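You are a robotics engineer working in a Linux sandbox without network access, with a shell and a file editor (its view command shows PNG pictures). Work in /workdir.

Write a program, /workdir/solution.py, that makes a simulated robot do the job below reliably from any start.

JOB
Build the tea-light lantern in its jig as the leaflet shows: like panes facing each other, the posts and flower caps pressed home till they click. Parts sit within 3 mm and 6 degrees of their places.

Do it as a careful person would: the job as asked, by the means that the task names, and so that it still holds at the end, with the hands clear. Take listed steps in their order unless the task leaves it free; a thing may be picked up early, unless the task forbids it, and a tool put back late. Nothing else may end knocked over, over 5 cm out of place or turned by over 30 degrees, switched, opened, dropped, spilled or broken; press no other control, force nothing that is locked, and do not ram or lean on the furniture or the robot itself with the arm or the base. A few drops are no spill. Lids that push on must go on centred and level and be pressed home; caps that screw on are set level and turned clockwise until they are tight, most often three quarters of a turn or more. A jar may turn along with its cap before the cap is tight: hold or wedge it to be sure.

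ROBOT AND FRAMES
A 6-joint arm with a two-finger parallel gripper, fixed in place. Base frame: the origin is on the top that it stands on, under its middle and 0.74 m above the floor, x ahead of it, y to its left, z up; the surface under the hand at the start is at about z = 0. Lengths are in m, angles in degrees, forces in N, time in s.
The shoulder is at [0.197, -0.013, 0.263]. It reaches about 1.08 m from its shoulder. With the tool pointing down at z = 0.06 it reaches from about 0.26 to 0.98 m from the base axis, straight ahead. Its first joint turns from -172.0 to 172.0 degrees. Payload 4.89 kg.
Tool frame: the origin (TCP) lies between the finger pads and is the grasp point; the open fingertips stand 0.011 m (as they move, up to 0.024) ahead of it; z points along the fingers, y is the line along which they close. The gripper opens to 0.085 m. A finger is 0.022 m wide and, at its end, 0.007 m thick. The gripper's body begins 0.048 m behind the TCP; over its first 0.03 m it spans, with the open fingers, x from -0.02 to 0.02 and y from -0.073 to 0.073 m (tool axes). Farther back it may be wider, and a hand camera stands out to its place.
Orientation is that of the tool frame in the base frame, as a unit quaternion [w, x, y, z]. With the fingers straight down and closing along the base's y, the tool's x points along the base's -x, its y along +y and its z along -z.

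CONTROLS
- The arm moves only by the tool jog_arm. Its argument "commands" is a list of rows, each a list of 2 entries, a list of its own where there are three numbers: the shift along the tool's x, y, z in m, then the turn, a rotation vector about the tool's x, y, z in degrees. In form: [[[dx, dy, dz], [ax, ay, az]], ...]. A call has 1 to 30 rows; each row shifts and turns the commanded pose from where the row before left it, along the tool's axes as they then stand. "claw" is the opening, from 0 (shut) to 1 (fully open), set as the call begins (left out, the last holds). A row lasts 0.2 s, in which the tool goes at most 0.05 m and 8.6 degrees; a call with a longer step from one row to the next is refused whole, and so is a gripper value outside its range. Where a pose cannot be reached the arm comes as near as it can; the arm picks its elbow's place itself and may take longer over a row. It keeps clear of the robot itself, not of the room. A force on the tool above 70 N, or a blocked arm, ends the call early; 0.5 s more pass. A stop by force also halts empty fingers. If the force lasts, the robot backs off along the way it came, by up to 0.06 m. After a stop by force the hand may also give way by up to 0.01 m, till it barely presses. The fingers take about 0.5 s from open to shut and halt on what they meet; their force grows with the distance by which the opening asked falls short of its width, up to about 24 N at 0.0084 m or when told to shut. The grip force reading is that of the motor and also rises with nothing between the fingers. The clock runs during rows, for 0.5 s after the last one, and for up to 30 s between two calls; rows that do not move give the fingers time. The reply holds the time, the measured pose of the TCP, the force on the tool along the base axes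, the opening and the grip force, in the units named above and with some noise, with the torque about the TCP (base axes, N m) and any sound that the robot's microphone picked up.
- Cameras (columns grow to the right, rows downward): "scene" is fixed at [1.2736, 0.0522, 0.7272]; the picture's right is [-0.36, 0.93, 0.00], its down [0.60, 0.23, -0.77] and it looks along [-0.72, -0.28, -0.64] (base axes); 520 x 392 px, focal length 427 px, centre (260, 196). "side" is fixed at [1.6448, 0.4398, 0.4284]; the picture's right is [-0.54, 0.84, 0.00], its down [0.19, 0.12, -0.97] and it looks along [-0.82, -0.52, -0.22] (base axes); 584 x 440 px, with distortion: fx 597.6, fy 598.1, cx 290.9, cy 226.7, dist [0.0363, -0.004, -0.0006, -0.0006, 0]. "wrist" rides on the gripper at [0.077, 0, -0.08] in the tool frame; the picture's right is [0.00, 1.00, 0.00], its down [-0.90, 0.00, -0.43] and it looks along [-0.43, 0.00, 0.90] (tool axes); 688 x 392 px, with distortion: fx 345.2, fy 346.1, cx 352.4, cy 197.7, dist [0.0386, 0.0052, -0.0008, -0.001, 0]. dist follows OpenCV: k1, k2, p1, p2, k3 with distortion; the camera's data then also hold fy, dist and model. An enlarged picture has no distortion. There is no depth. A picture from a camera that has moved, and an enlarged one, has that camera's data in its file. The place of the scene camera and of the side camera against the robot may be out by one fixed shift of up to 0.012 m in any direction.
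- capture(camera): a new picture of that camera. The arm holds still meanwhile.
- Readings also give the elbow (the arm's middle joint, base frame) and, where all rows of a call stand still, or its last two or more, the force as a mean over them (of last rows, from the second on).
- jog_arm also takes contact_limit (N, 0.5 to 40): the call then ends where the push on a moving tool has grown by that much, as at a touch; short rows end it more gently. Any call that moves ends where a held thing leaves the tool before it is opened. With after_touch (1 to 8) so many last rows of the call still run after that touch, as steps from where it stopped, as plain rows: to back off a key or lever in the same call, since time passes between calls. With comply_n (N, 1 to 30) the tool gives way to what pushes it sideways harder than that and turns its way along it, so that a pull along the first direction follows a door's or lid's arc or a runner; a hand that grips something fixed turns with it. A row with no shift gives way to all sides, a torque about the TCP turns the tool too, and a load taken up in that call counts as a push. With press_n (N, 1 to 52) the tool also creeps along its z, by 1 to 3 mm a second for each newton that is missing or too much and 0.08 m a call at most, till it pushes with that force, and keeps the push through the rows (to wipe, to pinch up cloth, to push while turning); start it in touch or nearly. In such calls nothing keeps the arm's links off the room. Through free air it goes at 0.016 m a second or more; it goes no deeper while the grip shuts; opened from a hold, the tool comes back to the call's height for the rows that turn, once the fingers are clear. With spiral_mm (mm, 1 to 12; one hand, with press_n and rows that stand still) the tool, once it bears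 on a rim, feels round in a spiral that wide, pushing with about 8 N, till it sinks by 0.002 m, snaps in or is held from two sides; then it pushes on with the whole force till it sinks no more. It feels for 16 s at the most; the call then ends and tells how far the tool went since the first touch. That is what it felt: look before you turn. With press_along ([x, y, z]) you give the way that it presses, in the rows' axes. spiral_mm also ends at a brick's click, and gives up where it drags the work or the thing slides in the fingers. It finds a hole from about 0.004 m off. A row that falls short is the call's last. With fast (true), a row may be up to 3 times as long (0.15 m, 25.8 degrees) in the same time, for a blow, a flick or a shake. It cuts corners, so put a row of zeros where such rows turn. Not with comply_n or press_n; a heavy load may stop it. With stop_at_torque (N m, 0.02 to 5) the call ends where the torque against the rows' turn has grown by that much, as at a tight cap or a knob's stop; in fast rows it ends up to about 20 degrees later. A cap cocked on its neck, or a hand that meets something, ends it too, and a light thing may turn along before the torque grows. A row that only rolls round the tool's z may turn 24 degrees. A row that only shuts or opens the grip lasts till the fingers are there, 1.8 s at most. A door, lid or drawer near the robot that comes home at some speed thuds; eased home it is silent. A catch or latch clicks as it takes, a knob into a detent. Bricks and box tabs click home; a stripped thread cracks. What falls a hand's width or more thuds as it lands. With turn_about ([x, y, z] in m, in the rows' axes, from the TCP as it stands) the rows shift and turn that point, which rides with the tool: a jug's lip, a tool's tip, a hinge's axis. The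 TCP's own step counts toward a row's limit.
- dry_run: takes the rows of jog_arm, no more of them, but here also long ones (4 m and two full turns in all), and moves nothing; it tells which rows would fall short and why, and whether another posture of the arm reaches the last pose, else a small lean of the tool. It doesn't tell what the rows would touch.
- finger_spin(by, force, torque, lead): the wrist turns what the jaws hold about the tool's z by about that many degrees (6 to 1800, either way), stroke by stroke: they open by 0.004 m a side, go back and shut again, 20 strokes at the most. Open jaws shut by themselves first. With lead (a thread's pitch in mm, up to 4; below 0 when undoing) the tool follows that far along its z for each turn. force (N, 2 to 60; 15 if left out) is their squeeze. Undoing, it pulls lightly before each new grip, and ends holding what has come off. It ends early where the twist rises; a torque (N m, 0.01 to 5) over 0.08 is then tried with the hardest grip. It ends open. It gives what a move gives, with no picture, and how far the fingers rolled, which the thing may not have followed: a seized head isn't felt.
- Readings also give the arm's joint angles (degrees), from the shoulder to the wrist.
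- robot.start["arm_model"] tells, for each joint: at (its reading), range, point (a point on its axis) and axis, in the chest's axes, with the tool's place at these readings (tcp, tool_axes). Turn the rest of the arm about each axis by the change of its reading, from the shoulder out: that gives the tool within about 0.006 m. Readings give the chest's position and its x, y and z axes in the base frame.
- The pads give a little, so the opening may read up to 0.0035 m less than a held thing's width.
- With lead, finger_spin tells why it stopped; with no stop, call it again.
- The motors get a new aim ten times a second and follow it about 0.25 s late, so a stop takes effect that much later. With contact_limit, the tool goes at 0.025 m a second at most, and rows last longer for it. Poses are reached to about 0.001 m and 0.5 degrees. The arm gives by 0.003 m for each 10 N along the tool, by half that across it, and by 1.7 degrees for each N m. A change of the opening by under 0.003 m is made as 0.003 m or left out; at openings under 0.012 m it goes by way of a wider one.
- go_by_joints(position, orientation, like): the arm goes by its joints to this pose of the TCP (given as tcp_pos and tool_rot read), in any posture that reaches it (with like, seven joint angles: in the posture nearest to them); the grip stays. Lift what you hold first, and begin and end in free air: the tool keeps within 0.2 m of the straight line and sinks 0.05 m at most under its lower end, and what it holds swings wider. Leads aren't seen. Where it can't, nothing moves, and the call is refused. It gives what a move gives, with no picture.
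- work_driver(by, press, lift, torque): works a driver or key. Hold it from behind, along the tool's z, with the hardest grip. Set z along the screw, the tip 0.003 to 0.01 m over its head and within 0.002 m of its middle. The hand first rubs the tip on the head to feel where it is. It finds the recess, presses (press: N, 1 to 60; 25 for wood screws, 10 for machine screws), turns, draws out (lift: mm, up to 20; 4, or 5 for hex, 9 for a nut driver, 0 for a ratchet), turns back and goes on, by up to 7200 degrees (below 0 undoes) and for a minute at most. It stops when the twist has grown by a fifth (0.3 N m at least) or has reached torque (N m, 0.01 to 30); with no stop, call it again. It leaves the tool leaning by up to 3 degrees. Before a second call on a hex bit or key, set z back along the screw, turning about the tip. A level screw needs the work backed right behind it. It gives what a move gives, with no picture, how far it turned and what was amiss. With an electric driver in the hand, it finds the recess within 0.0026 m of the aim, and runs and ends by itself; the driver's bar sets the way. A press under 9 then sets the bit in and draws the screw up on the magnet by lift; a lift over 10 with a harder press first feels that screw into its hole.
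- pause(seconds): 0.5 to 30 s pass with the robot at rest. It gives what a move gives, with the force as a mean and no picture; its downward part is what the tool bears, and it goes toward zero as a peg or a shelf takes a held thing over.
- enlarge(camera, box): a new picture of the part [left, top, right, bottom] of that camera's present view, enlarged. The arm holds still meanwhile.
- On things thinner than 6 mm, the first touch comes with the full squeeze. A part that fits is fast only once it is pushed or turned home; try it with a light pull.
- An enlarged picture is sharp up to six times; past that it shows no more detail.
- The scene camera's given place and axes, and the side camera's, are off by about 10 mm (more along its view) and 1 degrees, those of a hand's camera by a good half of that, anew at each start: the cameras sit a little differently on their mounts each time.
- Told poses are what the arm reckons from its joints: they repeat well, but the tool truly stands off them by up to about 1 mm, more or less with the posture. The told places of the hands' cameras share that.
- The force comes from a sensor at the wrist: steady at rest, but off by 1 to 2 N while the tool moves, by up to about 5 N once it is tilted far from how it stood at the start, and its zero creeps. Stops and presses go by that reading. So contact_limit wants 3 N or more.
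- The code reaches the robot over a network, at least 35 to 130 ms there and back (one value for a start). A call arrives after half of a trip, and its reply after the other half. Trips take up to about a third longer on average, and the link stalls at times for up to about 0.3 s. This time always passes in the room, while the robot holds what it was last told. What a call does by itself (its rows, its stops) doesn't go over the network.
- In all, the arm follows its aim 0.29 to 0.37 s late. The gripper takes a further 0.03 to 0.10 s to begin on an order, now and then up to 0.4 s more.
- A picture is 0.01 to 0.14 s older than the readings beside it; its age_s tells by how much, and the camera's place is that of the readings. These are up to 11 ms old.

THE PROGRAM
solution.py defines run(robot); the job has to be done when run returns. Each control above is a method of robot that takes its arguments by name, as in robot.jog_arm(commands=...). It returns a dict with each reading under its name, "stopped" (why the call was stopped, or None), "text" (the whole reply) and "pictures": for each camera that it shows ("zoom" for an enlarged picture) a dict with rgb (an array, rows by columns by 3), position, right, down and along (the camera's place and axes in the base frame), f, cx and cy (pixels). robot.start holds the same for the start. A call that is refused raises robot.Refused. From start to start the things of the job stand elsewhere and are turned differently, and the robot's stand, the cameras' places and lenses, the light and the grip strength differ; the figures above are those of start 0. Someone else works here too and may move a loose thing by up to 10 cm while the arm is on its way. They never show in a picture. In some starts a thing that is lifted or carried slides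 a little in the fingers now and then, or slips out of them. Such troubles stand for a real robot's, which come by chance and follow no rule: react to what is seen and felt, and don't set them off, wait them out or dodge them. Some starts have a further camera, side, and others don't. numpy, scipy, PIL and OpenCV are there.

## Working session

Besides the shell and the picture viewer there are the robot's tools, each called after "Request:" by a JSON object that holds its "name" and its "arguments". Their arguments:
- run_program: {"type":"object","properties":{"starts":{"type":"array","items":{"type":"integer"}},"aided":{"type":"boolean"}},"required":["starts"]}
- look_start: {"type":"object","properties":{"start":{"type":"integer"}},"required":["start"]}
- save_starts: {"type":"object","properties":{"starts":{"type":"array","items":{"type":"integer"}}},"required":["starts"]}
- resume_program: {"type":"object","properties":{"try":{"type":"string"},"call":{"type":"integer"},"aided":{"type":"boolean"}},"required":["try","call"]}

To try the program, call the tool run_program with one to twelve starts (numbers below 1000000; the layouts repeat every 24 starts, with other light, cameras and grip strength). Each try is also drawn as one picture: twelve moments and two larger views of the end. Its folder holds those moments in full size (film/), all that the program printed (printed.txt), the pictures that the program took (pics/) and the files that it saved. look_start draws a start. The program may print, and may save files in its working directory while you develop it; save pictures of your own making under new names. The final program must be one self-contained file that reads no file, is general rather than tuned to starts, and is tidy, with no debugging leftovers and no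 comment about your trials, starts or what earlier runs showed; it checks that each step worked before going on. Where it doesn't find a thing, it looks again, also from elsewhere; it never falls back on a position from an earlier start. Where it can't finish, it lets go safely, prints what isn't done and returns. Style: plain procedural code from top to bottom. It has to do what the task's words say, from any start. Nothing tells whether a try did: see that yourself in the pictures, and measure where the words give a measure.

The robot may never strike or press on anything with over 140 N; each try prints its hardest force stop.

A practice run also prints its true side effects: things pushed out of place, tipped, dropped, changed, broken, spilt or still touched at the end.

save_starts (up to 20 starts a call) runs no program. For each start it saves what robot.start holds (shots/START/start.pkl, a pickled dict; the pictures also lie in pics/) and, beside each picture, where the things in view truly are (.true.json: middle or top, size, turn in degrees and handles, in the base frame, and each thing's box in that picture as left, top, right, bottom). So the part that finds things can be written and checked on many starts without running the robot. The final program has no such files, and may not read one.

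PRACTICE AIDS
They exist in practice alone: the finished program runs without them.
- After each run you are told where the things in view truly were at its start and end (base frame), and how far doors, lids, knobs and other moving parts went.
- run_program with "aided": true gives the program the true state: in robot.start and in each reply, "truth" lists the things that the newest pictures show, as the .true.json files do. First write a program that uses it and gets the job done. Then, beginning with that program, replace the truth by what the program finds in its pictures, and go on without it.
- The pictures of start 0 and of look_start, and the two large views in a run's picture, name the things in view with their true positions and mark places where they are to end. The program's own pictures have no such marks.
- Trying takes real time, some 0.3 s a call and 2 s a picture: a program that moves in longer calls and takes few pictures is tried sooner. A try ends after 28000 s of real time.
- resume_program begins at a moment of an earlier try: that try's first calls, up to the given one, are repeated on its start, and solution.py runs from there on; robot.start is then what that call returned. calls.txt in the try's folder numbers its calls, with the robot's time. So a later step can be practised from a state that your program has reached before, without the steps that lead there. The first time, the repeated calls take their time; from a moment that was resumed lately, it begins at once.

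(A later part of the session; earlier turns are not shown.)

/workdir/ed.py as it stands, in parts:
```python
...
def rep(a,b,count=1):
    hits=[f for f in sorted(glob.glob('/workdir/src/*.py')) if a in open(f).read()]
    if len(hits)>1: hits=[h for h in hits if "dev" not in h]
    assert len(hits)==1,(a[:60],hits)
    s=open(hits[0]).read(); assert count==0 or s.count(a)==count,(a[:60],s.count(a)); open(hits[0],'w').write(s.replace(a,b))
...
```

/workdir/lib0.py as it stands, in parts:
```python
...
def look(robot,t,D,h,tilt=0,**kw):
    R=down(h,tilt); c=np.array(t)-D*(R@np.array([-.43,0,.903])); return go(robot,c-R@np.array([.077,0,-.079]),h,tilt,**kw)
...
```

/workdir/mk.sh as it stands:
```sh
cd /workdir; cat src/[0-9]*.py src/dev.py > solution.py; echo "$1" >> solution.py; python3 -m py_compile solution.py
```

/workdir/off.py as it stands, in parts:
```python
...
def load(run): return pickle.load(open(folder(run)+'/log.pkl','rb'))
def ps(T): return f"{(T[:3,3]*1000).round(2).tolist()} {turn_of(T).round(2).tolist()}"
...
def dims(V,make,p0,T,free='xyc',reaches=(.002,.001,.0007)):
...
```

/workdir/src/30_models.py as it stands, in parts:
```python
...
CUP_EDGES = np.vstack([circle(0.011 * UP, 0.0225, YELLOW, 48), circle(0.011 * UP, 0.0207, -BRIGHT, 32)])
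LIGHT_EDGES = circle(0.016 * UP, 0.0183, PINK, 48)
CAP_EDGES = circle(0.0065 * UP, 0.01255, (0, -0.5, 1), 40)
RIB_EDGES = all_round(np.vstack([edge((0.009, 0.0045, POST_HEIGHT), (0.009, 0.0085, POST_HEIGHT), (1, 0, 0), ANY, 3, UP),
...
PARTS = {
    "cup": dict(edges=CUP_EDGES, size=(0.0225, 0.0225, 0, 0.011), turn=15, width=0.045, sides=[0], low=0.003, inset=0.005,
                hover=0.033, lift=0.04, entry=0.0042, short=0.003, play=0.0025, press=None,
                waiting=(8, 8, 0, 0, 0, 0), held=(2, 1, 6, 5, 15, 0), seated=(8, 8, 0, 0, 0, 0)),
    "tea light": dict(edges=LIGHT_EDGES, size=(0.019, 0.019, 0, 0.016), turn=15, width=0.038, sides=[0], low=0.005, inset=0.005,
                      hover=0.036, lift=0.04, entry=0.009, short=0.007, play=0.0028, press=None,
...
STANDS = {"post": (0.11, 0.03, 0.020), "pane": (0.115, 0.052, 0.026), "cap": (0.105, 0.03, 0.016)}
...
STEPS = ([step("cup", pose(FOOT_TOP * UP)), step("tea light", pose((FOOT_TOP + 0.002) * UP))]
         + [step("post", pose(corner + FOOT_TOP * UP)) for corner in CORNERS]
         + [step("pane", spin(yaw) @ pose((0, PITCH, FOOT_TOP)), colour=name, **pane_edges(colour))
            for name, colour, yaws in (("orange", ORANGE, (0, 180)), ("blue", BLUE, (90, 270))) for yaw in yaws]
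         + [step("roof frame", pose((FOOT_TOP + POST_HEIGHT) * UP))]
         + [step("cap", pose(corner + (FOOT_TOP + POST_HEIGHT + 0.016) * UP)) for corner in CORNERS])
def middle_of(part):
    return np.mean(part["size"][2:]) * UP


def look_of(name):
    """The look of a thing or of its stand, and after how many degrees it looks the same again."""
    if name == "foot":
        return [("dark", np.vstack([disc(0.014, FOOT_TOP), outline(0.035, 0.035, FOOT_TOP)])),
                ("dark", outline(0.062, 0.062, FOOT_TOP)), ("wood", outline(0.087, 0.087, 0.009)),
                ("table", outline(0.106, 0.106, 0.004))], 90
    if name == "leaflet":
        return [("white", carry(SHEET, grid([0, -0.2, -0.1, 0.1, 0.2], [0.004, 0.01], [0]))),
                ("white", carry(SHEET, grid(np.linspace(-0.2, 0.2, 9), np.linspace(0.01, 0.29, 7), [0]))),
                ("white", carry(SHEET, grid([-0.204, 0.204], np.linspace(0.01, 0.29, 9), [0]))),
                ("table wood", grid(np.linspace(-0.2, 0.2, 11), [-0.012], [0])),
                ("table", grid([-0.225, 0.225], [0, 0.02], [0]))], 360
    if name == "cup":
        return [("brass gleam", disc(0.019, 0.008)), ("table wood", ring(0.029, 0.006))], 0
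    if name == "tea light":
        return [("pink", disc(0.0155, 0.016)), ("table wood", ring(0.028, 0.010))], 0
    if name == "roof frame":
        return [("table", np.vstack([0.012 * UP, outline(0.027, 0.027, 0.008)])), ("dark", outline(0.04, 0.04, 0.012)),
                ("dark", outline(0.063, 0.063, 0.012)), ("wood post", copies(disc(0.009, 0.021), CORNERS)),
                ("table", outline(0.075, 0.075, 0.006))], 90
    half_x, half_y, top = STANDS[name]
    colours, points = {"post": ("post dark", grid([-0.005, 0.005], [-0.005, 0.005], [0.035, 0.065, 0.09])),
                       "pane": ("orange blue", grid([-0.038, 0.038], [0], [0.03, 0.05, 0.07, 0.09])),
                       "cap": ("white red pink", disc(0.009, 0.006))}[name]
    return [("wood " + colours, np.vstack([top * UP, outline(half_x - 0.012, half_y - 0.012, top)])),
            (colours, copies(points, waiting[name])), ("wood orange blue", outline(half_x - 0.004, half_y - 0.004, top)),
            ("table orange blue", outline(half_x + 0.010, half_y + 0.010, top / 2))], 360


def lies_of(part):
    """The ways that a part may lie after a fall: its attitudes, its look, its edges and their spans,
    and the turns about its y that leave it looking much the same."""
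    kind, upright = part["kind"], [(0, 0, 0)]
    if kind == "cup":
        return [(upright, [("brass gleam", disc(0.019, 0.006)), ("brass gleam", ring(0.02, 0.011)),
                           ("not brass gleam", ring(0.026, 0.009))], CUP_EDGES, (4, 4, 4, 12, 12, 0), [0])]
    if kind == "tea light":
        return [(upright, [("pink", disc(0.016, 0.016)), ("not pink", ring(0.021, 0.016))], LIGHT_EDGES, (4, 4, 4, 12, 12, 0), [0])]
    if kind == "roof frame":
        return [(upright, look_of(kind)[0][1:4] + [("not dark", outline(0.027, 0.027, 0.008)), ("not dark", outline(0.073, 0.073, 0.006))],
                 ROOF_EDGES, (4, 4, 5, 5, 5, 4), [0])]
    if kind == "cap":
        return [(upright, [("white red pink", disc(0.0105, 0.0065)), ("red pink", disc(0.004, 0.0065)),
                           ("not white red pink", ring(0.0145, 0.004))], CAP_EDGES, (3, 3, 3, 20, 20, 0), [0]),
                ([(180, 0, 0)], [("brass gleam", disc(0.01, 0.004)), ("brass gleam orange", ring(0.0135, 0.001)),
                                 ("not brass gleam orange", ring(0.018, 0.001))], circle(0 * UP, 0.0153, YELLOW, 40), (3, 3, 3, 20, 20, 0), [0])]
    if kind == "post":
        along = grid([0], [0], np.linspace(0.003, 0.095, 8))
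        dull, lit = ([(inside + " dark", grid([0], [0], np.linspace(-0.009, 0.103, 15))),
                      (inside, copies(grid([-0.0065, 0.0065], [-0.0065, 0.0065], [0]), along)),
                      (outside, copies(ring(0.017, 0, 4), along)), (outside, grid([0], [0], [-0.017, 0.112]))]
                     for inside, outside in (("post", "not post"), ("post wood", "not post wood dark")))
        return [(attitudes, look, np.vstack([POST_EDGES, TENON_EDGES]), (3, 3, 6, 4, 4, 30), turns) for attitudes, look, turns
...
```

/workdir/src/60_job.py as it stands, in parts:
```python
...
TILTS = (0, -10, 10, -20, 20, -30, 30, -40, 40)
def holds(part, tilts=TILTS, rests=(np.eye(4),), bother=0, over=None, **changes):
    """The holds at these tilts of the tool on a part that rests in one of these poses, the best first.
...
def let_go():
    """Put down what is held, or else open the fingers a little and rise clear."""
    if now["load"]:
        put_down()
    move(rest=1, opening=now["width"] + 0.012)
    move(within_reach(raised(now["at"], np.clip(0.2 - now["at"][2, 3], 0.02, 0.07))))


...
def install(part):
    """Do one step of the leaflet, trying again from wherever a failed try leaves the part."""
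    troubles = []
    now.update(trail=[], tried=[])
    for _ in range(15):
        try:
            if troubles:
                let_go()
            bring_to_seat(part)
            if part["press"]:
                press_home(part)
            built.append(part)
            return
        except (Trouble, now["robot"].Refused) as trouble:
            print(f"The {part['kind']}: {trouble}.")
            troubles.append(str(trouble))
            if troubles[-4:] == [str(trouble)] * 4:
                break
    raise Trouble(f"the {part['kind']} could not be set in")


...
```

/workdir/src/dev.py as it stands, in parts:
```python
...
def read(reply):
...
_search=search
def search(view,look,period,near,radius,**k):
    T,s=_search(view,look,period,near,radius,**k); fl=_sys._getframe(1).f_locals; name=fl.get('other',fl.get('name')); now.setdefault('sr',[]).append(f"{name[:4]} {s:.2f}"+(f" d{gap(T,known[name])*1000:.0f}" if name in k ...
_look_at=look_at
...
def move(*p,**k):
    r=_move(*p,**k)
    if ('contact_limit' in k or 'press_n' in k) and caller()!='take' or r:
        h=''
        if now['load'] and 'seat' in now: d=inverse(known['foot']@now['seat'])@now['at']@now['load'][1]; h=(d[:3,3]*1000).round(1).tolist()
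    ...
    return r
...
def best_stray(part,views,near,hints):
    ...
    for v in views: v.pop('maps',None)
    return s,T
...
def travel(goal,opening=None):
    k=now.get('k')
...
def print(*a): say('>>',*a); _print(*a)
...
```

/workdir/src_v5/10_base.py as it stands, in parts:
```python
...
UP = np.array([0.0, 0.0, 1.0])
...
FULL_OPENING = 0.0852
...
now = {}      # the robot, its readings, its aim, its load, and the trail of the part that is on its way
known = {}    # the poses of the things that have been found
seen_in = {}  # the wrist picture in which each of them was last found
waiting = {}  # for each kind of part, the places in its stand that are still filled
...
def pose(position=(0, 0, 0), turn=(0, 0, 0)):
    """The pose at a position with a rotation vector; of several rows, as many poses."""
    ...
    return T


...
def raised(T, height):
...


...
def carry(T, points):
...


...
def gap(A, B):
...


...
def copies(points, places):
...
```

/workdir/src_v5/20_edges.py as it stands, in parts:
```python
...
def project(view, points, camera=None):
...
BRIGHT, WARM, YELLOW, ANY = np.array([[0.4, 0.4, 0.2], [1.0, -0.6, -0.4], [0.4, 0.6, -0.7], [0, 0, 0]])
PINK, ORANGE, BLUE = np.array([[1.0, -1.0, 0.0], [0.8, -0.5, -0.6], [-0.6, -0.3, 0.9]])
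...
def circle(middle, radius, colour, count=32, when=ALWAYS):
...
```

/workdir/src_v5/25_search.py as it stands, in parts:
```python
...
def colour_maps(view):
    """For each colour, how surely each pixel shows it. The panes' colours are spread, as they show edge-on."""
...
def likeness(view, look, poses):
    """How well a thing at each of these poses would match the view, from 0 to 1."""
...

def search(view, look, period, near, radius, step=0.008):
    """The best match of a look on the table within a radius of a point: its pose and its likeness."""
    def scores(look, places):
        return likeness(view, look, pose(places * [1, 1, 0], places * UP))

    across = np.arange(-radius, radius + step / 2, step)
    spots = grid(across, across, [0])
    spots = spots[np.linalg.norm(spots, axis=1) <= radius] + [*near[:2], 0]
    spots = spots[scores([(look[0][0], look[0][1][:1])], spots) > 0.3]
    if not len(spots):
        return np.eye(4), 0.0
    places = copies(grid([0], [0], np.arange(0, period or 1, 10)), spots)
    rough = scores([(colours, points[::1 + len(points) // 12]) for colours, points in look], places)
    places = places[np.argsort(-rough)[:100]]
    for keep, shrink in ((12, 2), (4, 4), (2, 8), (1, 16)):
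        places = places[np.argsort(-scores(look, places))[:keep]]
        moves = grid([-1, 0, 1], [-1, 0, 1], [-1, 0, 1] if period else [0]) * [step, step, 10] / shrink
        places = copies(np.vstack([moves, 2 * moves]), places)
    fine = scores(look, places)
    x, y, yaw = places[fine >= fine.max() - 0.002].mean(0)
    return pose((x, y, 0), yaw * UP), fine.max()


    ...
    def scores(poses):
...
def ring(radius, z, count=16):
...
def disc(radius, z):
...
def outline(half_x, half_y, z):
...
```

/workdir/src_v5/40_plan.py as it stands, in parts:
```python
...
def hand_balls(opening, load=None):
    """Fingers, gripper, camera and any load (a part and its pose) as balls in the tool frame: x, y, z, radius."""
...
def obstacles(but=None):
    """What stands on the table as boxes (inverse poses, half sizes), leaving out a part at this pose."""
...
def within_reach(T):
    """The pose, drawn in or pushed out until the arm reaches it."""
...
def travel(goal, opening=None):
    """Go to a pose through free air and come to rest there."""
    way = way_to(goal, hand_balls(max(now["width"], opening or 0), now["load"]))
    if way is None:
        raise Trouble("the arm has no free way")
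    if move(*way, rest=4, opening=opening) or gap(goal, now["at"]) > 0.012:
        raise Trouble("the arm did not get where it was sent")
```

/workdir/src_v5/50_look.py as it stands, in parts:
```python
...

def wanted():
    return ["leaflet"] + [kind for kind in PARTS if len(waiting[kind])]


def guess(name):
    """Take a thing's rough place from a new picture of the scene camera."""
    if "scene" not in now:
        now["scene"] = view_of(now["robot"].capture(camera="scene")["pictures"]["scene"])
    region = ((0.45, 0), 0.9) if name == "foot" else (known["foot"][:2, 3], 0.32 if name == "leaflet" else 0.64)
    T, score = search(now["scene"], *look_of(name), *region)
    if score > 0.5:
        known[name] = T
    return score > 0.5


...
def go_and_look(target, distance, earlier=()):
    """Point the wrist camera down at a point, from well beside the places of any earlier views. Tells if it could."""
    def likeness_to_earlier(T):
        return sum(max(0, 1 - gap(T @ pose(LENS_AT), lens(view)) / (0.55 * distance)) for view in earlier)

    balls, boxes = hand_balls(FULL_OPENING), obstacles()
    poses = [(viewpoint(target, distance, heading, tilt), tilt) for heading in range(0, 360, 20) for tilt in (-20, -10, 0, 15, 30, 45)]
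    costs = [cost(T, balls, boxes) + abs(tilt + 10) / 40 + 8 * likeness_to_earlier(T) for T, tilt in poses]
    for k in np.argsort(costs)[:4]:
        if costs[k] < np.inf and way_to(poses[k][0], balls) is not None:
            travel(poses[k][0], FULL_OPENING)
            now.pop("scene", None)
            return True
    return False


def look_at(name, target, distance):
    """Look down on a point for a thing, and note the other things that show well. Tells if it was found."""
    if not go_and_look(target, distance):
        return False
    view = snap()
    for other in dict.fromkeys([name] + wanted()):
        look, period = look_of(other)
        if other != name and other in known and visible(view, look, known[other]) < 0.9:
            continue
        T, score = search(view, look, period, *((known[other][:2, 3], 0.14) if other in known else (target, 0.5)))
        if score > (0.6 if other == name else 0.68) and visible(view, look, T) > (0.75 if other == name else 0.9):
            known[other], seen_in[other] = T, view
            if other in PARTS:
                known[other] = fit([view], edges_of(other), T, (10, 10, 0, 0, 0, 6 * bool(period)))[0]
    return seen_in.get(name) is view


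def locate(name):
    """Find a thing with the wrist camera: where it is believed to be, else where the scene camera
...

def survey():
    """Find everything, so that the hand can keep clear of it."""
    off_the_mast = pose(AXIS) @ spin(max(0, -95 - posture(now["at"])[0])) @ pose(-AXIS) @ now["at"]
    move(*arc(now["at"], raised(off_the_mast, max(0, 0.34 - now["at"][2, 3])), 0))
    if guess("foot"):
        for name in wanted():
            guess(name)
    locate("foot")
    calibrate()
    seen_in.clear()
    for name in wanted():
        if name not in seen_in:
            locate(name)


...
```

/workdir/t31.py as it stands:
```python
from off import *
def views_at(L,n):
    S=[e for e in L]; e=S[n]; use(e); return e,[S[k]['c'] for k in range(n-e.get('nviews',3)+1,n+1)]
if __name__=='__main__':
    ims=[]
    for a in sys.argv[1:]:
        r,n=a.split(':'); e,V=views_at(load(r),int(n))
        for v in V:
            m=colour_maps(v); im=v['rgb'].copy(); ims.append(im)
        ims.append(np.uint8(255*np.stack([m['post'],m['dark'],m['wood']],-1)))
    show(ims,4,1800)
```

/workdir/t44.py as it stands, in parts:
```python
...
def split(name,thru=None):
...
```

View /workdir/pics/a.png

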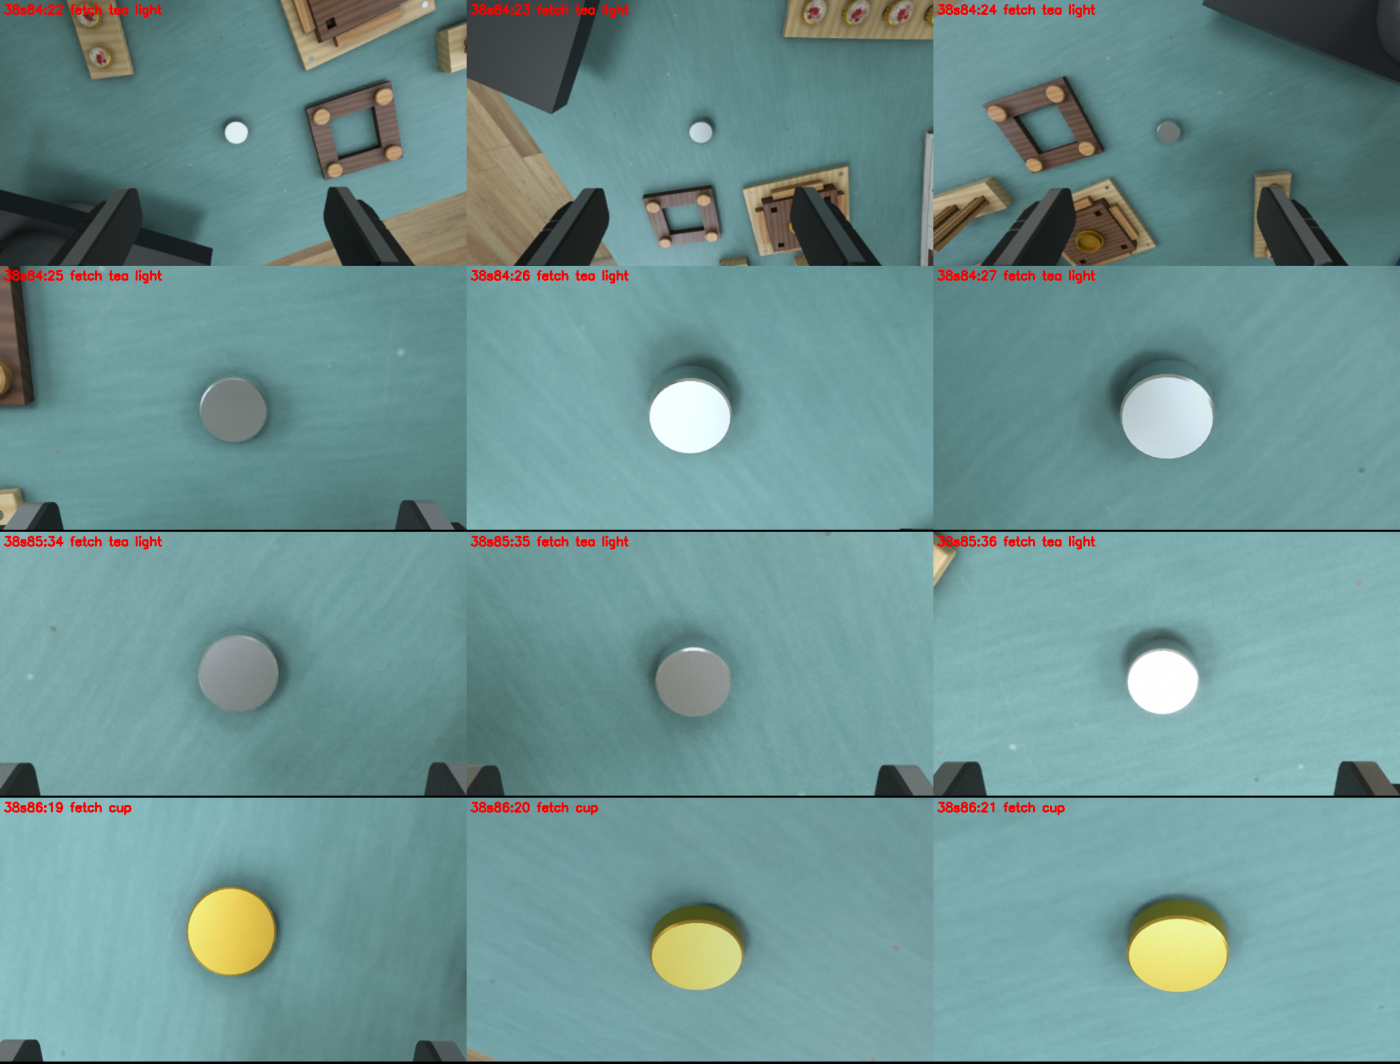

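```bash
cd /workdir && python3 - <<'EOF'
from t31 import *
for r,n,c in (('37s78',40,(.52,-.499)),('38s83',15,(.568,-.032)),('38s86',21,(.023,-.62))):
    e,V=views_at(load(r),n); T=pose((*c,.011),(180,0,0))
    T,p,s=dims(V,lambda a,b,z:np.vstack([circle(0*UP,a,BRIGHT,40),circle(z*UP,b,YELLOW,40)]),(.0213,.0225,.001),T,'xyz'); print(r,ps(T),p,s)
for r,n,c in (('38s84',27,(.329,-.19)),('38s85',36,(.623,.483))):
    e,V=views_at(load(r),n); T=pose((*c,.016),(180,0,0))
    for col in (ANY,np.array([1,-.5,-.5])):
        T,p,s=dims(V,lambda a:circle(0*UP,a,col,40),(.0185,),T,'xyz'); print(r,ps(T),p,s)
    for v in V:
        m=colour_maps(v); px=np.rint(project(v,carry(T,disc(.015,0)))).astype(int); print({k:round(float(m[k][px[:,1],px[:,0]].mean()),2) for k in m if m[k][px[:,1],px[:,0]].mean()>.03})
EOF
```

```text
37s78 [519.18, -499.0, 10.82] [180.0, 0.0, 0.0] [21.05 21.94  1.44] 0.97
38s83 [567.62, -32.16, 10.6] [180.0, 0.0, 0.0] [21.1  21.91  1.19] 0.87
38s86 [22.72, -619.43, 11.02] [180.0, 0.0, 0.0] [21.04 21.9   1.19] 0.91
38s84 [328.38, -189.61, 16.96] [180.0, 0.0, 0.0] [17.96] 0.89
38s84 [328.39, -189.74, 15.17] [180.0, 0.0, 0.0] [18.84] 0.91
{'table': 0.1, 'white': 0.39, 'red': 0.03, 'robot': 0.38}
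{'table': 0.03, 'white': 0.87}
{'table': 0.05, 'white': 0.84}
38s85 [623.23, 483.04, 14.54] [180.0, 0.0, 0.0] [18.84] 0.81
38s85 [623.25, 483.08, 14.3] [180.0, 0.0, 0.0] [18.85] 0.78
{'table': 0.12, 'white': 0.43, 'red': 0.03, 'robot': 0.34}
{'table': 0.08, 'white': 0.51, 'red': 0.03, 'robot': 0.28}
{'white': 0.92}
```

```bash
cd /workdir && cat > p2.py <<'EOF'
from ed import *
rep('''    kind, upright = part["kind"], [(0, 0, 0)]
    if kind == "cup":
        return [(upright, [("brass gleam", disc(0.019, 0.006)), ("brass gleam", ring(0.02, 0.011)),
                           ("not brass gleam", ring(0.026, 0.009))], CUP_EDGES, (4, 4, 4, 12, 12, 0), [0])]
    if kind == "tea light":
        return [(upright, [("pink", disc(0.016, 0.016)), ("not pink", ring(0.021, 0.016))], LIGHT_EDGES, (4, 4, 4, 12, 12, 0), [0])]
''','''    kind, upright, overturned, spans = part["kind"], [(0, 0, 0)], [(180, 0, 0)], (4, 4, 4, 12, 12, 0)
    if kind == "cup":
        return [(attitudes, [("brass gleam", disc(0.019, 0.005)), ("brass gleam", ring(0.02, z)),
                             ("not brass gleam", ring(0.026, 0.002 + 0.6 * z))], edges, spans, [0])
                for attitudes, z, edges in ((upright, 0.011, CUP_EDGES), (overturned, 0, CUP_BOTTOM_EDGES))]
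    if kind == "tea light":
        return [(attitudes, [(colours, disc(0.016, z)), ("not " + colours, ring(0.021, z))], edges, spans, [0])
                for attitudes, colours, z, edges in ((upright, "pink", 0.016, LIGHT_EDGES), (overturned, "white robot", 0, LIGHT_BOTTOM_EDGES))]
''')
rep('''([(180, 0, 0)], [("brass gleam", disc(0.01, 0.004))''','''(overturned, [("brass gleam", disc(0.01, 0.004))''')
rep('''LIGHT_EDGES = circle(0.016 * UP, 0.0183, PINK, 48)
''','''CUP_BOTTOM_EDGES = np.vstack([circle(0 * UP, 0.02105, BRIGHT, 40), circle(0.0013 * UP, 0.0219, YELLOW, 40)])
LIGHT_EDGES = circle(0.016 * UP, 0.0183, PINK, 48)
LIGHT_BOTTOM_EDGES = circle(0.0005 * UP, 0.0187, ANY, 48)
''')
rep('''    if kind == "tea light":
        return holds(part) + holds(part, bother=2, low=0.011)
    if kind == "cap":
        overturned, usual = [pose(0.006 * UP, (0, 180, 0))], holds(part, low=0.0015)
        return usual + holds(part, (-65,), overturned, 0, 120, low=0.001) + holds(part, TILTS, overturned, 10, 0, low=0.001)
''','''    if kind in ("cup", "tea light", "cap"):
        overturned, high = [pose(part["size"][3] * UP, (0, 180, 0))], part["size"][3] - 0.005
        return (holds(part, low=max(part["low"], 0.0015)) + holds(part, bother=2, low=high)
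                + holds(part, (-65,), overturned, 0, 120, low=0.001) + holds(part, TILTS, overturned, 10, 0, low=high))
''')
# stands
rep('''    return [("wood " + colours, np.vstack([top * UP, outline(half_x - 0.012, half_y - 0.012, top)])),
            (colours, copies(points, waiting[name])), ("wood orange blue", outline(half_x - 0.004, half_y - 0.004, top)),
            ("table orange blue", outline(half_x + 0.010, half_y + 0.010, top / 2))], 360
''','''    overhang = colours if name == "pane" else ""
    return [("wood " + colours, np.vstack([top * UP, outline(half_x - 0.012, half_y - 0.012, top)])),
            (colours, copies(points, waiting[name])), ("wood " + overhang, outline(half_x - 0.004, half_y - 0.004, top)),
            ("table " + overhang, outline(half_x + 0.010, half_y + 0.010, top / 2))], 360
''')
rep('''def search(view, look, period, near, radius, step=0.008):
    """The best match of a look on the table within a radius of a point: its pose and its likeness."""
''','''def search(view, look, period, near, radius, taken, step=0.008):
    """The best match of a look on the table, within a radius of a point and away from the poses
    that are taken: its pose and its likeness."""
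''')
rep('''    spots = spots[scores([(look[0][0]''','''    for T in taken:
        spots = spots[np.linalg.norm(spots - T[:3, 3], axis=1) > 0.1]
    spots = spots[scores([(look[0][0]''')
rep('''def wanted():
    return ["leaflet"] + [kind for kind in PARTS if len(waiting[kind])]
''','''def wanted():
    """The things that still stand about; the post stand, which others resemble, comes after those."""
    return ["leaflet"] + [kind for kind in reversed(PARTS) if len(waiting[kind])]


def rivals(name):
    """The poses of the jig and of the other stands that were seen from close by, if this is a stand."""
    others = [other for other in STANDS if other != name and other in seen_in and other in known]
    return [known[other] for other in ["foot"] + others] if name in STANDS else []
''')
rep('''search(now["scene"], *look_of(name), *region)''','''search(now["scene"], *look_of(name), *region, rivals(name))''')
rep('''        T, score = search(view, look, period, *((known[other][:2, 3], 0.14) if other in known else (target, 0.5)))
''','''        region = (known[other][:2, 3], 0.14) if other in known else (target, 0.5)
        T, score = search(view, look, period, *region, rivals(other))
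''')
rep('''    seen_in.clear()
    for name in wanted():
        if name not in seen_in:
            locate(name)
''','''    seen_in.clear()
    look_round()
''')
rep('''def survey():
    """Find everything, so that the hand can keep clear of it."""
''','''def look_round():
    """Find what has not been seen from close by, so that the hand can keep clear of it."""
    for name in wanted():
        if name not in seen_in:
            locate(name)


def survey():
    """Find the jig, measure the camera against it, and find everything else."""
''')
rep('''    if move(*way, rest=4, opening=opening) or gap(goal, now["at"]) > 0.012:
''','''    if move(*way, rest=4, opening=opening) or gap(goal, now["at"]) > 0.012:
        seen_in.clear()
        move(within_reach(raised(now["at"], 0.03)), step=0.01)
''')
rep('''    """Go to a pose through free air and come to rest there."""''','''    """Go to a pose through free air and come to rest there. If something is in the way, what was seen no longer holds."""''')
rep('''    balls, boxes = hand_balls(FULL_OPENING), obstacles()
    poses = [(viewpoint''','''    balls, boxes = hand_balls(FULL_OPENING, now["load"]), obstacles()
    poses = [(viewpoint''')
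rep('''            travel(poses[k][0], FULL_OPENING)''','''            travel(poses[k][0], None if now["load"] else FULL_OPENING)''')
rep('''            if troubles:
                let_go()
''','''            if troubles:
                look_round()
                let_go()
''')
s=open('src/dev.py').read()
s=s.replace("def search(view,look,period,near,radius,**k):\n    T,s=_search(view,look,period,near,radius,**k)","def search(view,look,period,near,radius,taken):\n    T,s=_search(view,look,period,near,radius,taken)")
open('src/dev.py','w').write(s)
EOF
python3 p2.py && cat > t47.py <<'EOF'
from t31 import *
import time
G=best_stray.__globals__
def run1(a,k):
    r,n=a.split(':'); e,V=views_at(load(r),int(n)); part=STEPS[k]; waiting[part['kind']]=waiting[part['kind']][:0]; o=[]
    t=[t for t in e['truth'] if part['kind'].split()[0] in t['name']][0]
    for v in V: v.pop('maps',None)
    for lie in lies_of(part):
        old=G['lies_of']; G['lies_of']=lambda p:[lie]
        s,T=best_stray(part,V,e['near'],e['hints']); G['lies_of']=old
        o.append(f"{s:.2f} t{np.degrees(np.arccos(T[2,2])):3.0f} e{((carry(T,middle_of(part))-t['centre'])*1000).round(0)}")
    print(a,'true',t['tilt'],' | '.join(o))
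for a in '37s78:22 37s78:25 37s78:31 37s78:40 37s78:51 37s78:57 38s83:12 38s83:15 38s86:18 38s86:21 38s85:21 38s85:24'.split(): run1(a,0)
for r in ('33s36','29s27','29s31','29s32'):
    L=load(r)
    for i,e in enumerate(L):
        if 'stray' in e and e['k']<2: run1(f'{r}:{i}',e['k'])
for a in '38s84:24 38s84:27 38s85:33 38s85:36 38s86:26 38s86:29'.split(): run1(a,1)
EOF
python3 t47.py
```

```text
37s78:22 true 180 0.30 t 10 e[-1. -0. -4.] | 0.77 t178 e[-1. -0. -1.]
37s78:25 true 180 0.29 t  1 e[-1. -0. -3.] | 0.74 t180 e[-1.  0. -1.]
37s78:31 true 180 0.35 t  2 e[-1. -1. -2.] | 0.90 t180 e[-1.  0. -0.]
37s78:40 true 180 0.40 t  3 e[-1. -0. -3.] | 0.95 t180 e[-1. -0. -1.]
37s78:51 true 173 0.28 t  8 e[-2. -1.  0.] | 0.61 t173 e[-0. -0. -0.]
37s78:57 true 173 0.35 t 10 e[-1.  0. -0.] | 0.63 t173 e[-0. -0. -0.]
38s83:12 true 180 0.39 t  3 e[-0.  1. -3.] | 0.85 t178 e[-0. -0. -1.]
38s83:15 true 180 0.35 t  5 e[-0. -0. -4.] | 0.75 t180 e[-0. -0. -1.]
38s86:18 true 180 0.33 t 11 e[-1.  1. -5.] | 0.74 t179 e[-0.  1. -0.]
38s86:21 true 180 0.35 t  1 e[-1.  1. -2.] | 0.90 t180 e[-0.  1. -0.]
38s85:21 true 0 0.69 t  2 e[-0.  0. -1.] | 0.41 t174 e[-0. -0. -0.]
38s85:24 true 0 0.81 t  0 e[-0.  0. -1.] | 0.42 t177 e[-1. -0.  2.]
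33s36:19 true 10 0.40 t 10 e[-0.  1. -1.] | 0.30 t172 e[-1.  0.  3.]
33s36:22 true 10 0.73 t 10 e[-0.  1. -0.] | 0.42 t170 e[-1.  1.  3.]
29s27:20 true 13 0.70 t 12 e[-0.  0. -1.] | 0.33 t173 e[ 1. -0. -2.]
29s27:23 true 13 0.86 t 13 e[-0.  0.  0.] | 0.50 t170 e[0. 1. 3.]
29s31:19 true 0 0.57 t  6 e[ 0.  0. -0.] | 0.36 t167 e[ 1. -3. -5.]
29s31:22 true 0 0.82 t  0 e[ 0. -0. -1.] | 0.42 t178 e[-0. -1.  2.]
29s31:30 true 0 0.30 t  1 e[ 0.  0. -1.] | 0.29 t154 e[-5. -3.  3.]
29s31:33 true 0 0.42 t  0 e[ 0.  0. -1.] | 0.38 t176 e[ 3. -4. -7.]
29s31:45 true 0 0.79 t  2 e[0. 0. 0.] | 0.12 t162 e[170.   4.  65.]
29s31:48 true 0 0.95 t  1 e[0. 0. 0.] | 0.08 t168 e[  8. -54.  -7.]
29s32:19 true 0 0.63 t  2 e[-0.  1. -1.] | 0.39 t170 e[-2. -1. -5.]
29s32:22 true 0 0.81 t  0 e[-0.  0. -0.] | 0.52 t176 e[-0.  1.  2.]
38s84:24 true 180 0.09 t 45 e[  17. -202.   10.] | 0.83 t177 e[-1.  0. -0.]
38s84:27 true 180 0.00 t  0 e[-329.  190.    0.] | 0.69 t179 e[-1.  0. -0.]
38s85:33 true 180 0.04 t 37 e[  89. -145.  148.] | 0.86 t178 e[-0.  0. -2.]
38s85:36 true 180 0.00 t  1 e[12. 14.  0.] | 0.84 t177 e[ 0.  0. -0.]
38s86:26 true 180 0.06 t  9 e[ 170. -196.  117.] | 0.69 t178 e[0. 1. 0.]
38s86:29 true 180 0.07 t 18 e[ 93. -45.  35.] | 0.59 t178 e[ 0.  0. -0.]
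```

```bash
cd /workdir && bash mk.sh "ONLY=[0,1]; FLIPS={0:120,1:120}" && echo ok
```

```text
ok
```

Request:
{"name": "run_program", "arguments": {"starts": [83,84,86,87,88,89], "aided": true}}

```text
start 83: the program ran to its end; ended at 259 s after 136 calls; force stops 2, the hardest at 446 N; side effects: none; picture: runs/040_start83/film.png
truly, at the start (base frame, m): brass cup middle [0.539, -0.423, 0.006], turned 175.0 degrees; pink tea light middle [0.712, -0.452, 0.008], turned -11.0 degrees; orange pane middle [0.337, -0.371, 0.054], turned 176.0 degrees; blue pane middle [0.222, -0.363, 0.054], turned 176.0 degrees; orange pane middle [0.218, -0.42, 0.054], turned 176.0 degrees; blue pane middle [0.333, -0.427, 0.054], turned 176.0 degrees; roof frame middle [0.677, -0.323, 0.011], turned 83.0 degrees; corner post middle [0.366, -0.232, 0.068], turned 151.0 degrees; corner post middle [0.318, -0.205, 0.068], turned 151.0 degrees; corner post middle [0.27, -0.178, 0.068], turned 151.0 degrees; corner post middle [0.222, -0.151, 0.068], turned 151.0 degrees; flower cap middle [0.882, -0.163, 0.026], turned -143.0 degrees; flower cap middle [0.913, -0.204, 0.026], turned -93.0 degrees; flower cap middle [0.945, -0.246, 0.026], turned -43.0 degrees; flower cap middle [0.976, -0.288, 0.026], turned 7.0 degrees; lantern foot middle [0.5, -0.285, 0.02], turned 180.0 degrees
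truly, at the end (base frame, m): brass cup middle [0.5, -0.285, 0.033], turned -111.0 degrees; pink tea light middle [0.72, -0.535, 0.008], turned -15.0 degrees; orange pane middle [0.337, -0.371, 0.054], turned 176.0 degrees; blue pane middle [0.222, -0.363, 0.054], turned 176.0 degrees; orange pane middle [0.218, -0.42, 0.054], turned 176.0 degrees; blue pane middle [0.333, -0.427, 0.054], turned 176.0 degrees; roof frame middle [0.739, -0.378, 0.011], turned 91.0 degrees; corner post middle [0.366, -0.232, 0.068], turned 151.0 degrees; corner post middle [0.318, -0.205, 0.068], turned 151.0 degrees; corner post middle [0.27, -0.178, 0.068], turned 151.0 degrees; corner post middle [0.222, -0.151, 0.068], turned 151.0 degrees; flower cap middle [0.882, -0.163, 0.026], turned -143.0 degrees; flower cap middle [0.913, -0.204, 0.026], turned -93.0 degrees; flower cap middle [0.945, -0.246, 0.026], turned -43.0 degrees; flower cap middle [0.976, -0.288, 0.026], turned 7.0 degrees; leaflet middle [0.543, -0.634, 0.133], turned 175.0 degrees
The cup: DEV flip.
The cup: the arm did not get where it was sent.
The cup: it has to be put down and taken anew.
The tea light: the arm did not get where it was sent.
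The tea light: the arm did not get where it was sent.
The tea light: the arm did not get where it was sent.
The tea light: the arm did not get where it was sent.
Stopped, as the tea light could not be set in. Not done: tea light, post, post, post, post, pane, pane, pane, pane, roof frame, cap, cap, cap, cap.

start 84: the program ran to its end; ended at 235 s after 125 calls; force stops 0; side effects: none; picture: runs/040_start84/film.png
truly, at the start (base frame, m): brass cup middle [0.742, -0.228, 0.006], turned -164.0 degrees; pink tea light middle [0.513, -0.02, 0.008], turned 72.0 degrees; orange pane middle [0.721, -0.388, 0.054], turned -44.0 degrees; blue pane middle [0.803, -0.469, 0.054], turned -44.0 degrees; orange pane middle [0.843, -0.428, 0.054], turned -44.0 degrees; blue pane middle [0.761, -0.347, 0.054], turned -44.0 degrees; roof frame middle [0.393, -0.374, 0.011], turned -51.0 degrees; corner post middle [0.563, -0.455, 0.068], turned -50.0 degrees; corner post middle [0.598, -0.498, 0.068], turned -50.0 degrees; corner post middle [0.633, -0.54, 0.068], turned -50.0 degrees; corner post middle [0.668, -0.583, 0.068], turned -50.0 degrees; flower cap middle [0.369, 0.028, 0.026], turned -63.0 degrees; flower cap middle [0.416, 0.052, 0.026], turned -13.0 degrees; flower cap middle [0.462, 0.076, 0.026], turned 37.0 degrees; flower cap middle [0.508, 0.1, 0.026], turned 87.0 degrees; post stand middle [0.616, -0.519, 0.01], turned -50.0 degrees
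truly, at the end (base frame, m): brass cup middle [0.592, -0.257, 0.033], turned -179.0 degrees; pink tea light middle [0.591, -0.258, 0.037], turned 86.0 degrees; orange pane middle [0.721, -0.388, 0.054], turned -44.0 degrees; blue pane middle [0.803, -0.469, 0.054], turned -44.0 degrees; orange pane middle [0.843, -0.428, 0.054], turned -44.0 degrees; blue pane middle [0.761, -0.347, 0.054], turned -44.0 degrees; roof frame middle [0.393, -0.374, 0.011], turned -51.0 degrees; corner post middle [0.563, -0.455, 0.068], turned -50.0 degrees; corner post middle [0.598, -0.498, 0.068], turned -50.0 degrees; corner post middle [0.633, -0.54, 0.068], turned -50.0 degrees; corner post middle [0.668, -0.583, 0.068], turned -50.0 degrees; flower cap middle [0.369, 0.028, 0.026], turned -63.0 degrees; flower cap middle [0.416, 0.052, 0.026], turned -13.0 degrees; flower cap middle [0.462, 0.076, 0.026], turned 37.0 degrees; flower cap middle [0.508, 0.1, 0.026], turned 87.0 degrees; lantern foot middle [0.591, -0.258, 0.02], turned -45.0 degrees
The cup: the hand has no room or reach for it.
The tea light: DEV flip.
The tea light: it has to be put down and taken anew.
The lantern is built.

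start 86: the program ran to its end; ended at 306 s after 154 calls; force stops 0; side effects: none; picture: runs/040_start86/film.png
truly, at the start (base frame, m): brass cup middle [0.111, -0.45, 0.006], turned -131.0 degrees; pink tea light middle [0.166, -0.62, 0.008], turned 136.0 degrees; orange pane middle [0.287, -0.801, 0.054], turned -91.0 degrees; blue pane middle [0.286, -0.916, 0.054], turned -91.0 degrees; orange pane middle [0.343, -0.917, 0.054], turned -91.0 degrees; blue pane middle [0.344, -0.802, 0.054], turned -91.0 degrees; roof frame middle [0.394, -0.322, 0.011], turned 4.0 degrees; corner post middle [0.175, -0.766, 0.068], turned -89.0 degrees; corner post middle [0.176, -0.821, 0.068], turned -89.0 degrees; corner post middle [0.177, -0.876, 0.068], turned -89.0 degrees; corner post middle [0.178, -0.931, 0.068], turned -89.0 degrees; flower cap middle [0.265, -0.159, 0.026], turned -72.0 degrees; flower cap middle [0.314, -0.143, 0.026], turned -22.0 degrees; flower cap middle [0.363, -0.126, 0.026], turned 28.0 degrees; flower cap middle [0.413, -0.11, 0.026], turned 78.0 degrees; peg strip middle [0.339, -0.134, 0.014], turned -72.0 degrees
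truly, at the end (base frame, m): 
The cup: DEV flip.
The cup: it has to be put down and taken anew.
The cup: it is not where it was seen.
The tea light: DEV flip.
The tea light: it has to be put down and taken anew.
The tea light: the arm has no free way.
The tea light: the arm has no free way.
The tea light: the arm has no free way.
The tea light: the arm has no free way.
Stopped, as the tea light could not be set in. Not done: tea light, post, post, post, post, pane, pane, pane, pane, roof frame, cap, cap, cap, cap.

start 87: the program ran to its end; ended at 429 s after 216 calls; force stops 0; side effects: none; picture: runs/040_start87/film.png
truly, at the start (base frame, m): brass cup middle [0.722, -0.217, 0.006], turned 25.0 degrees; pink tea light middle [0.476, -0.148, 0.008], turned -67.0 degrees; orange pane middle [0.307, -0.409, 0.054], turned 171.0 degrees; blue pane middle [0.194, -0.392, 0.054], turned 171.0 degrees; orange pane middle [0.185, -0.448, 0.054], turned 171.0 degrees; blue pane middle [0.299, -0.465, 0.054], turned 171.0 degrees; roof frame middle [0.718, -0.341, 0.011], turned 171.0 degrees; corner post middle [0.313, -0.182, 0.068], turned -160.0 degrees; corner post middle [0.261, -0.201, 0.068], turned -160.0 degrees; corner post middle [0.21, -0.22, 0.068], turned -160.0 degrees; corner post middle [0.158, -0.24, 0.068], turned -160.0 degrees; flower cap middle [0.935, -0.195, 0.026], turned -178.0 degrees; flower cap middle [0.937, -0.247, 0.026], turned -128.0 degrees; flower cap middle [0.939, -0.299, 0.026], turned -78.0 degrees; flower cap middle [0.94, -0.351, 0.026], turned -28.0 degrees; pane stand middle [0.246, -0.428, 0.013], turned 171.0 degrees
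truly, at the end (base frame, m): brass cup middle [0.551, -0.285, 0.033], turned 105.0 degrees; pink tea light middle [0.55, -0.285, 0.037], turned 44.0 degrees; orange pane middle [0.307, -0.409, 0.054], turned 171.0 degrees; blue pane middle [0.194, -0.392, 0.054], turned 171.0 degrees; orange pane middle [0.185, -0.448, 0.054], turned 171.0 degrees; blue pane middle [0.299, -0.465, 0.054], turned 171.0 degrees; roof frame middle [0.718, -0.341, 0.011], turned 171.0 degrees; corner post middle [0.313, -0.182, 0.068], turned -160.0 degrees; corner post middle [0.261, -0.201, 0.068], turned -160.0 degrees; corner post middle [0.21, -0.22, 0.068], turned -160.0 degrees; corner post middle [0.158, -0.24, 0.068], turned -160.0 degrees; flower cap middle [0.935, -0.195, 0.026], turned -178.0 degrees; flower cap middle [0.937, -0.247, 0.026], turned -128.0 degrees; flower cap middle [0.939, -0.299, 0.026], turned -78.0 degrees; flower cap middle [0.94, -0.351, 0.026], turned -28.0 degrees; lantern foot middle [0.55, -0.285, 0.02], turned -180.0 degrees
The cup: DEV flip.
The cup: it has to be put down and taken anew.
The tea light: DEV flip.
The tea light: the arm did not get where it was sent.
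The tea light: it has to be put down and taken anew.
The tea light: it is not where it was seen.
The lantern is built.

start 88: the program ran to its end; ended at 218 s after 122 calls; force stops 0; side effects: none; picture: runs/040_start88/film.png
truly, at the start (base frame, m): brass cup middle [0.525, 0.437, 0.006], turned 87.0 degrees; pink tea light middle [0.834, 0.643, 0.008], turned 172.0 degrees; orange pane middle [0.437, 0.021, 0.054], turned -152.0 degrees; blue pane middle [0.336, -0.034, 0.054], turned -152.0 degrees; orange pane middle [0.363, -0.084, 0.054], turned -152.0 degrees; blue pane middle [0.464, -0.029, 0.054], turned -152.0 degrees; roof frame middle [0.859, 0.267, 0.011], turned -145.0 degrees; corner post middle [0.346, 0.306, 0.068], turned -114.0 degrees; corner post middle [0.323, 0.256, 0.068], turned -114.0 degrees; corner post middle [0.3, 0.206, 0.068], turned -114.0 degrees; corner post middle [0.277, 0.156, 0.068], turned -114.0 degrees; flower cap middle [0.625, 0.559, 0.026], turned -118.0 degrees; flower cap middle [0.671, 0.534, 0.026], turned -68.0 degrees; flower cap middle [0.717, 0.509, 0.026], turned -18.0 degrees; flower cap middle [0.763, 0.485, 0.026], turned 32.0 degrees; pane stand middle [0.4, -0.031, 0.013], turned -152.0 degrees
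truly, at the end (base frame, m): brass cup middle [0.556, 0.223, 0.033], turned 74.0 degrees; pink tea light middle [0.555, 0.222, 0.037], turned -172.0 degrees; orange pane middle [0.437, 0.021, 0.054], turned -152.0 degrees; blue pane middle [0.336, -0.034, 0.054], turned -152.0 degrees; orange pane middle [0.363, -0.084, 0.054], turned -152.0 degrees; blue pane middle [0.464, -0.029, 0.054], turned -152.0 degrees; roof frame middle [0.859, 0.267, 0.011], turned -145.0 degrees; corner post middle [0.346, 0.306, 0.068], turned -114.0 degrees; corner post middle [0.323, 0.256, 0.068], turned -114.0 degrees; corner post middle [0.3, 0.206, 0.068], turned -114.0 degrees; corner post middle [0.277, 0.156, 0.068], turned -114.0 degrees; flower cap middle [0.625, 0.559, 0.026], turned -118.0 degrees; flower cap middle [0.671, 0.534, 0.026], turned -68.0 degrees; flower cap middle [0.717, 0.509, 0.026], turned -18.0 degrees; flower cap middle [0.763, 0.485, 0.026], turned 32.0 degrees; lantern foot middle [0.555, 0.223, 0.02], turned -135.0 degrees
The cup: DEV flip.
The cup: it has to be put down and taken anew.
The tea light: the hand has no room or reach for it.
The lantern is built.

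start 89: the program ran to its end; ended at 325 s after 172 calls; force stops 0; side effects: none; picture: runs/040_start89/film.png
truly, at the start (base frame, m): brass cup middle [0.468, 0.32, 0.006], turned 84.0 degrees; pink tea light middle [0.669, 0.044, 0.008], turned -179.0 degrees; orange pane middle [0.543, 0.003, 0.054], turned -139.0 degrees; blue pane middle [0.456, -0.073, 0.054], turned -139.0 degrees; orange pane middle [0.494, -0.116, 0.054], turned -139.0 degrees; blue pane middle [0.581, -0.04, 0.054], turned -139.0 degrees; roof frame middle [0.789, 0.261, 0.011], turned -53.0 degrees; corner post middle [0.462, 0.071, 0.068], turned -128.0 degrees; corner post middle [0.428, 0.027, 0.068], turned -128.0 degrees; corner post middle [0.394, -0.016, 0.068], turned -128.0 degrees; corner post middle [0.36, -0.059, 0.068], turned -128.0 degrees; flower cap middle [0.805, 0.491, 0.026], turned -148.0 degrees; flower cap middle [0.832, 0.447, 0.026], turned -98.0 degrees; flower cap middle [0.859, 0.403, 0.026], turned -48.0 degrees; flower cap middle [0.886, 0.358, 0.026], turned 2.0 degrees; lantern foot middle [0.59, 0.187, 0.02], turned -135.0 degrees
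truly, at the end (base frame, m): brass cup middle [0.591, 0.187, 0.033], turned -79.0 degrees; pink tea light middle [0.591, 0.188, 0.037], turned -73.0 degrees; orange pane middle [0.543, 0.003, 0.054], turned -139.0 degrees; blue pane middle [0.456, -0.073, 0.054], turned -139.0 degrees; orange pane middle [0.494, -0.116, 0.054], turned -139.0 degrees; blue pane middle [0.581, -0.04, 0.054], turned -139.0 degrees; roof frame middle [0.789, 0.261, 0.011], turned -53.0 degrees; corner post middle [0.462, 0.071, 0.068], turned -128.0 degrees; corner post middle [0.428, 0.027, 0.068], turned -128.0 degrees; corner post middle [0.394, -0.016, 0.068], turned -128.0 degrees; corner post middle [0.36, -0.059, 0.068], turned -128.0 degrees; flower cap middle [0.805, 0.491, 0.026], turned -148.0 degrees; flower cap middle [0.832, 0.447, 0.026], turned -98.0 degrees; flower cap middle [0.859, 0.403, 0.026], turned -48.0 degrees; flower cap middle [0.886, 0.358, 0.026], turned 2.0 degrees; lantern foot middle [0.59, 0.187, 0.02], turned -135.0 degrees
The cup: DEV flip.
The cup: it has to be put down and taken anew.
The tea light: DEV flip.
The tea light: it has to be put down and taken anew.
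The lantern is built.
```

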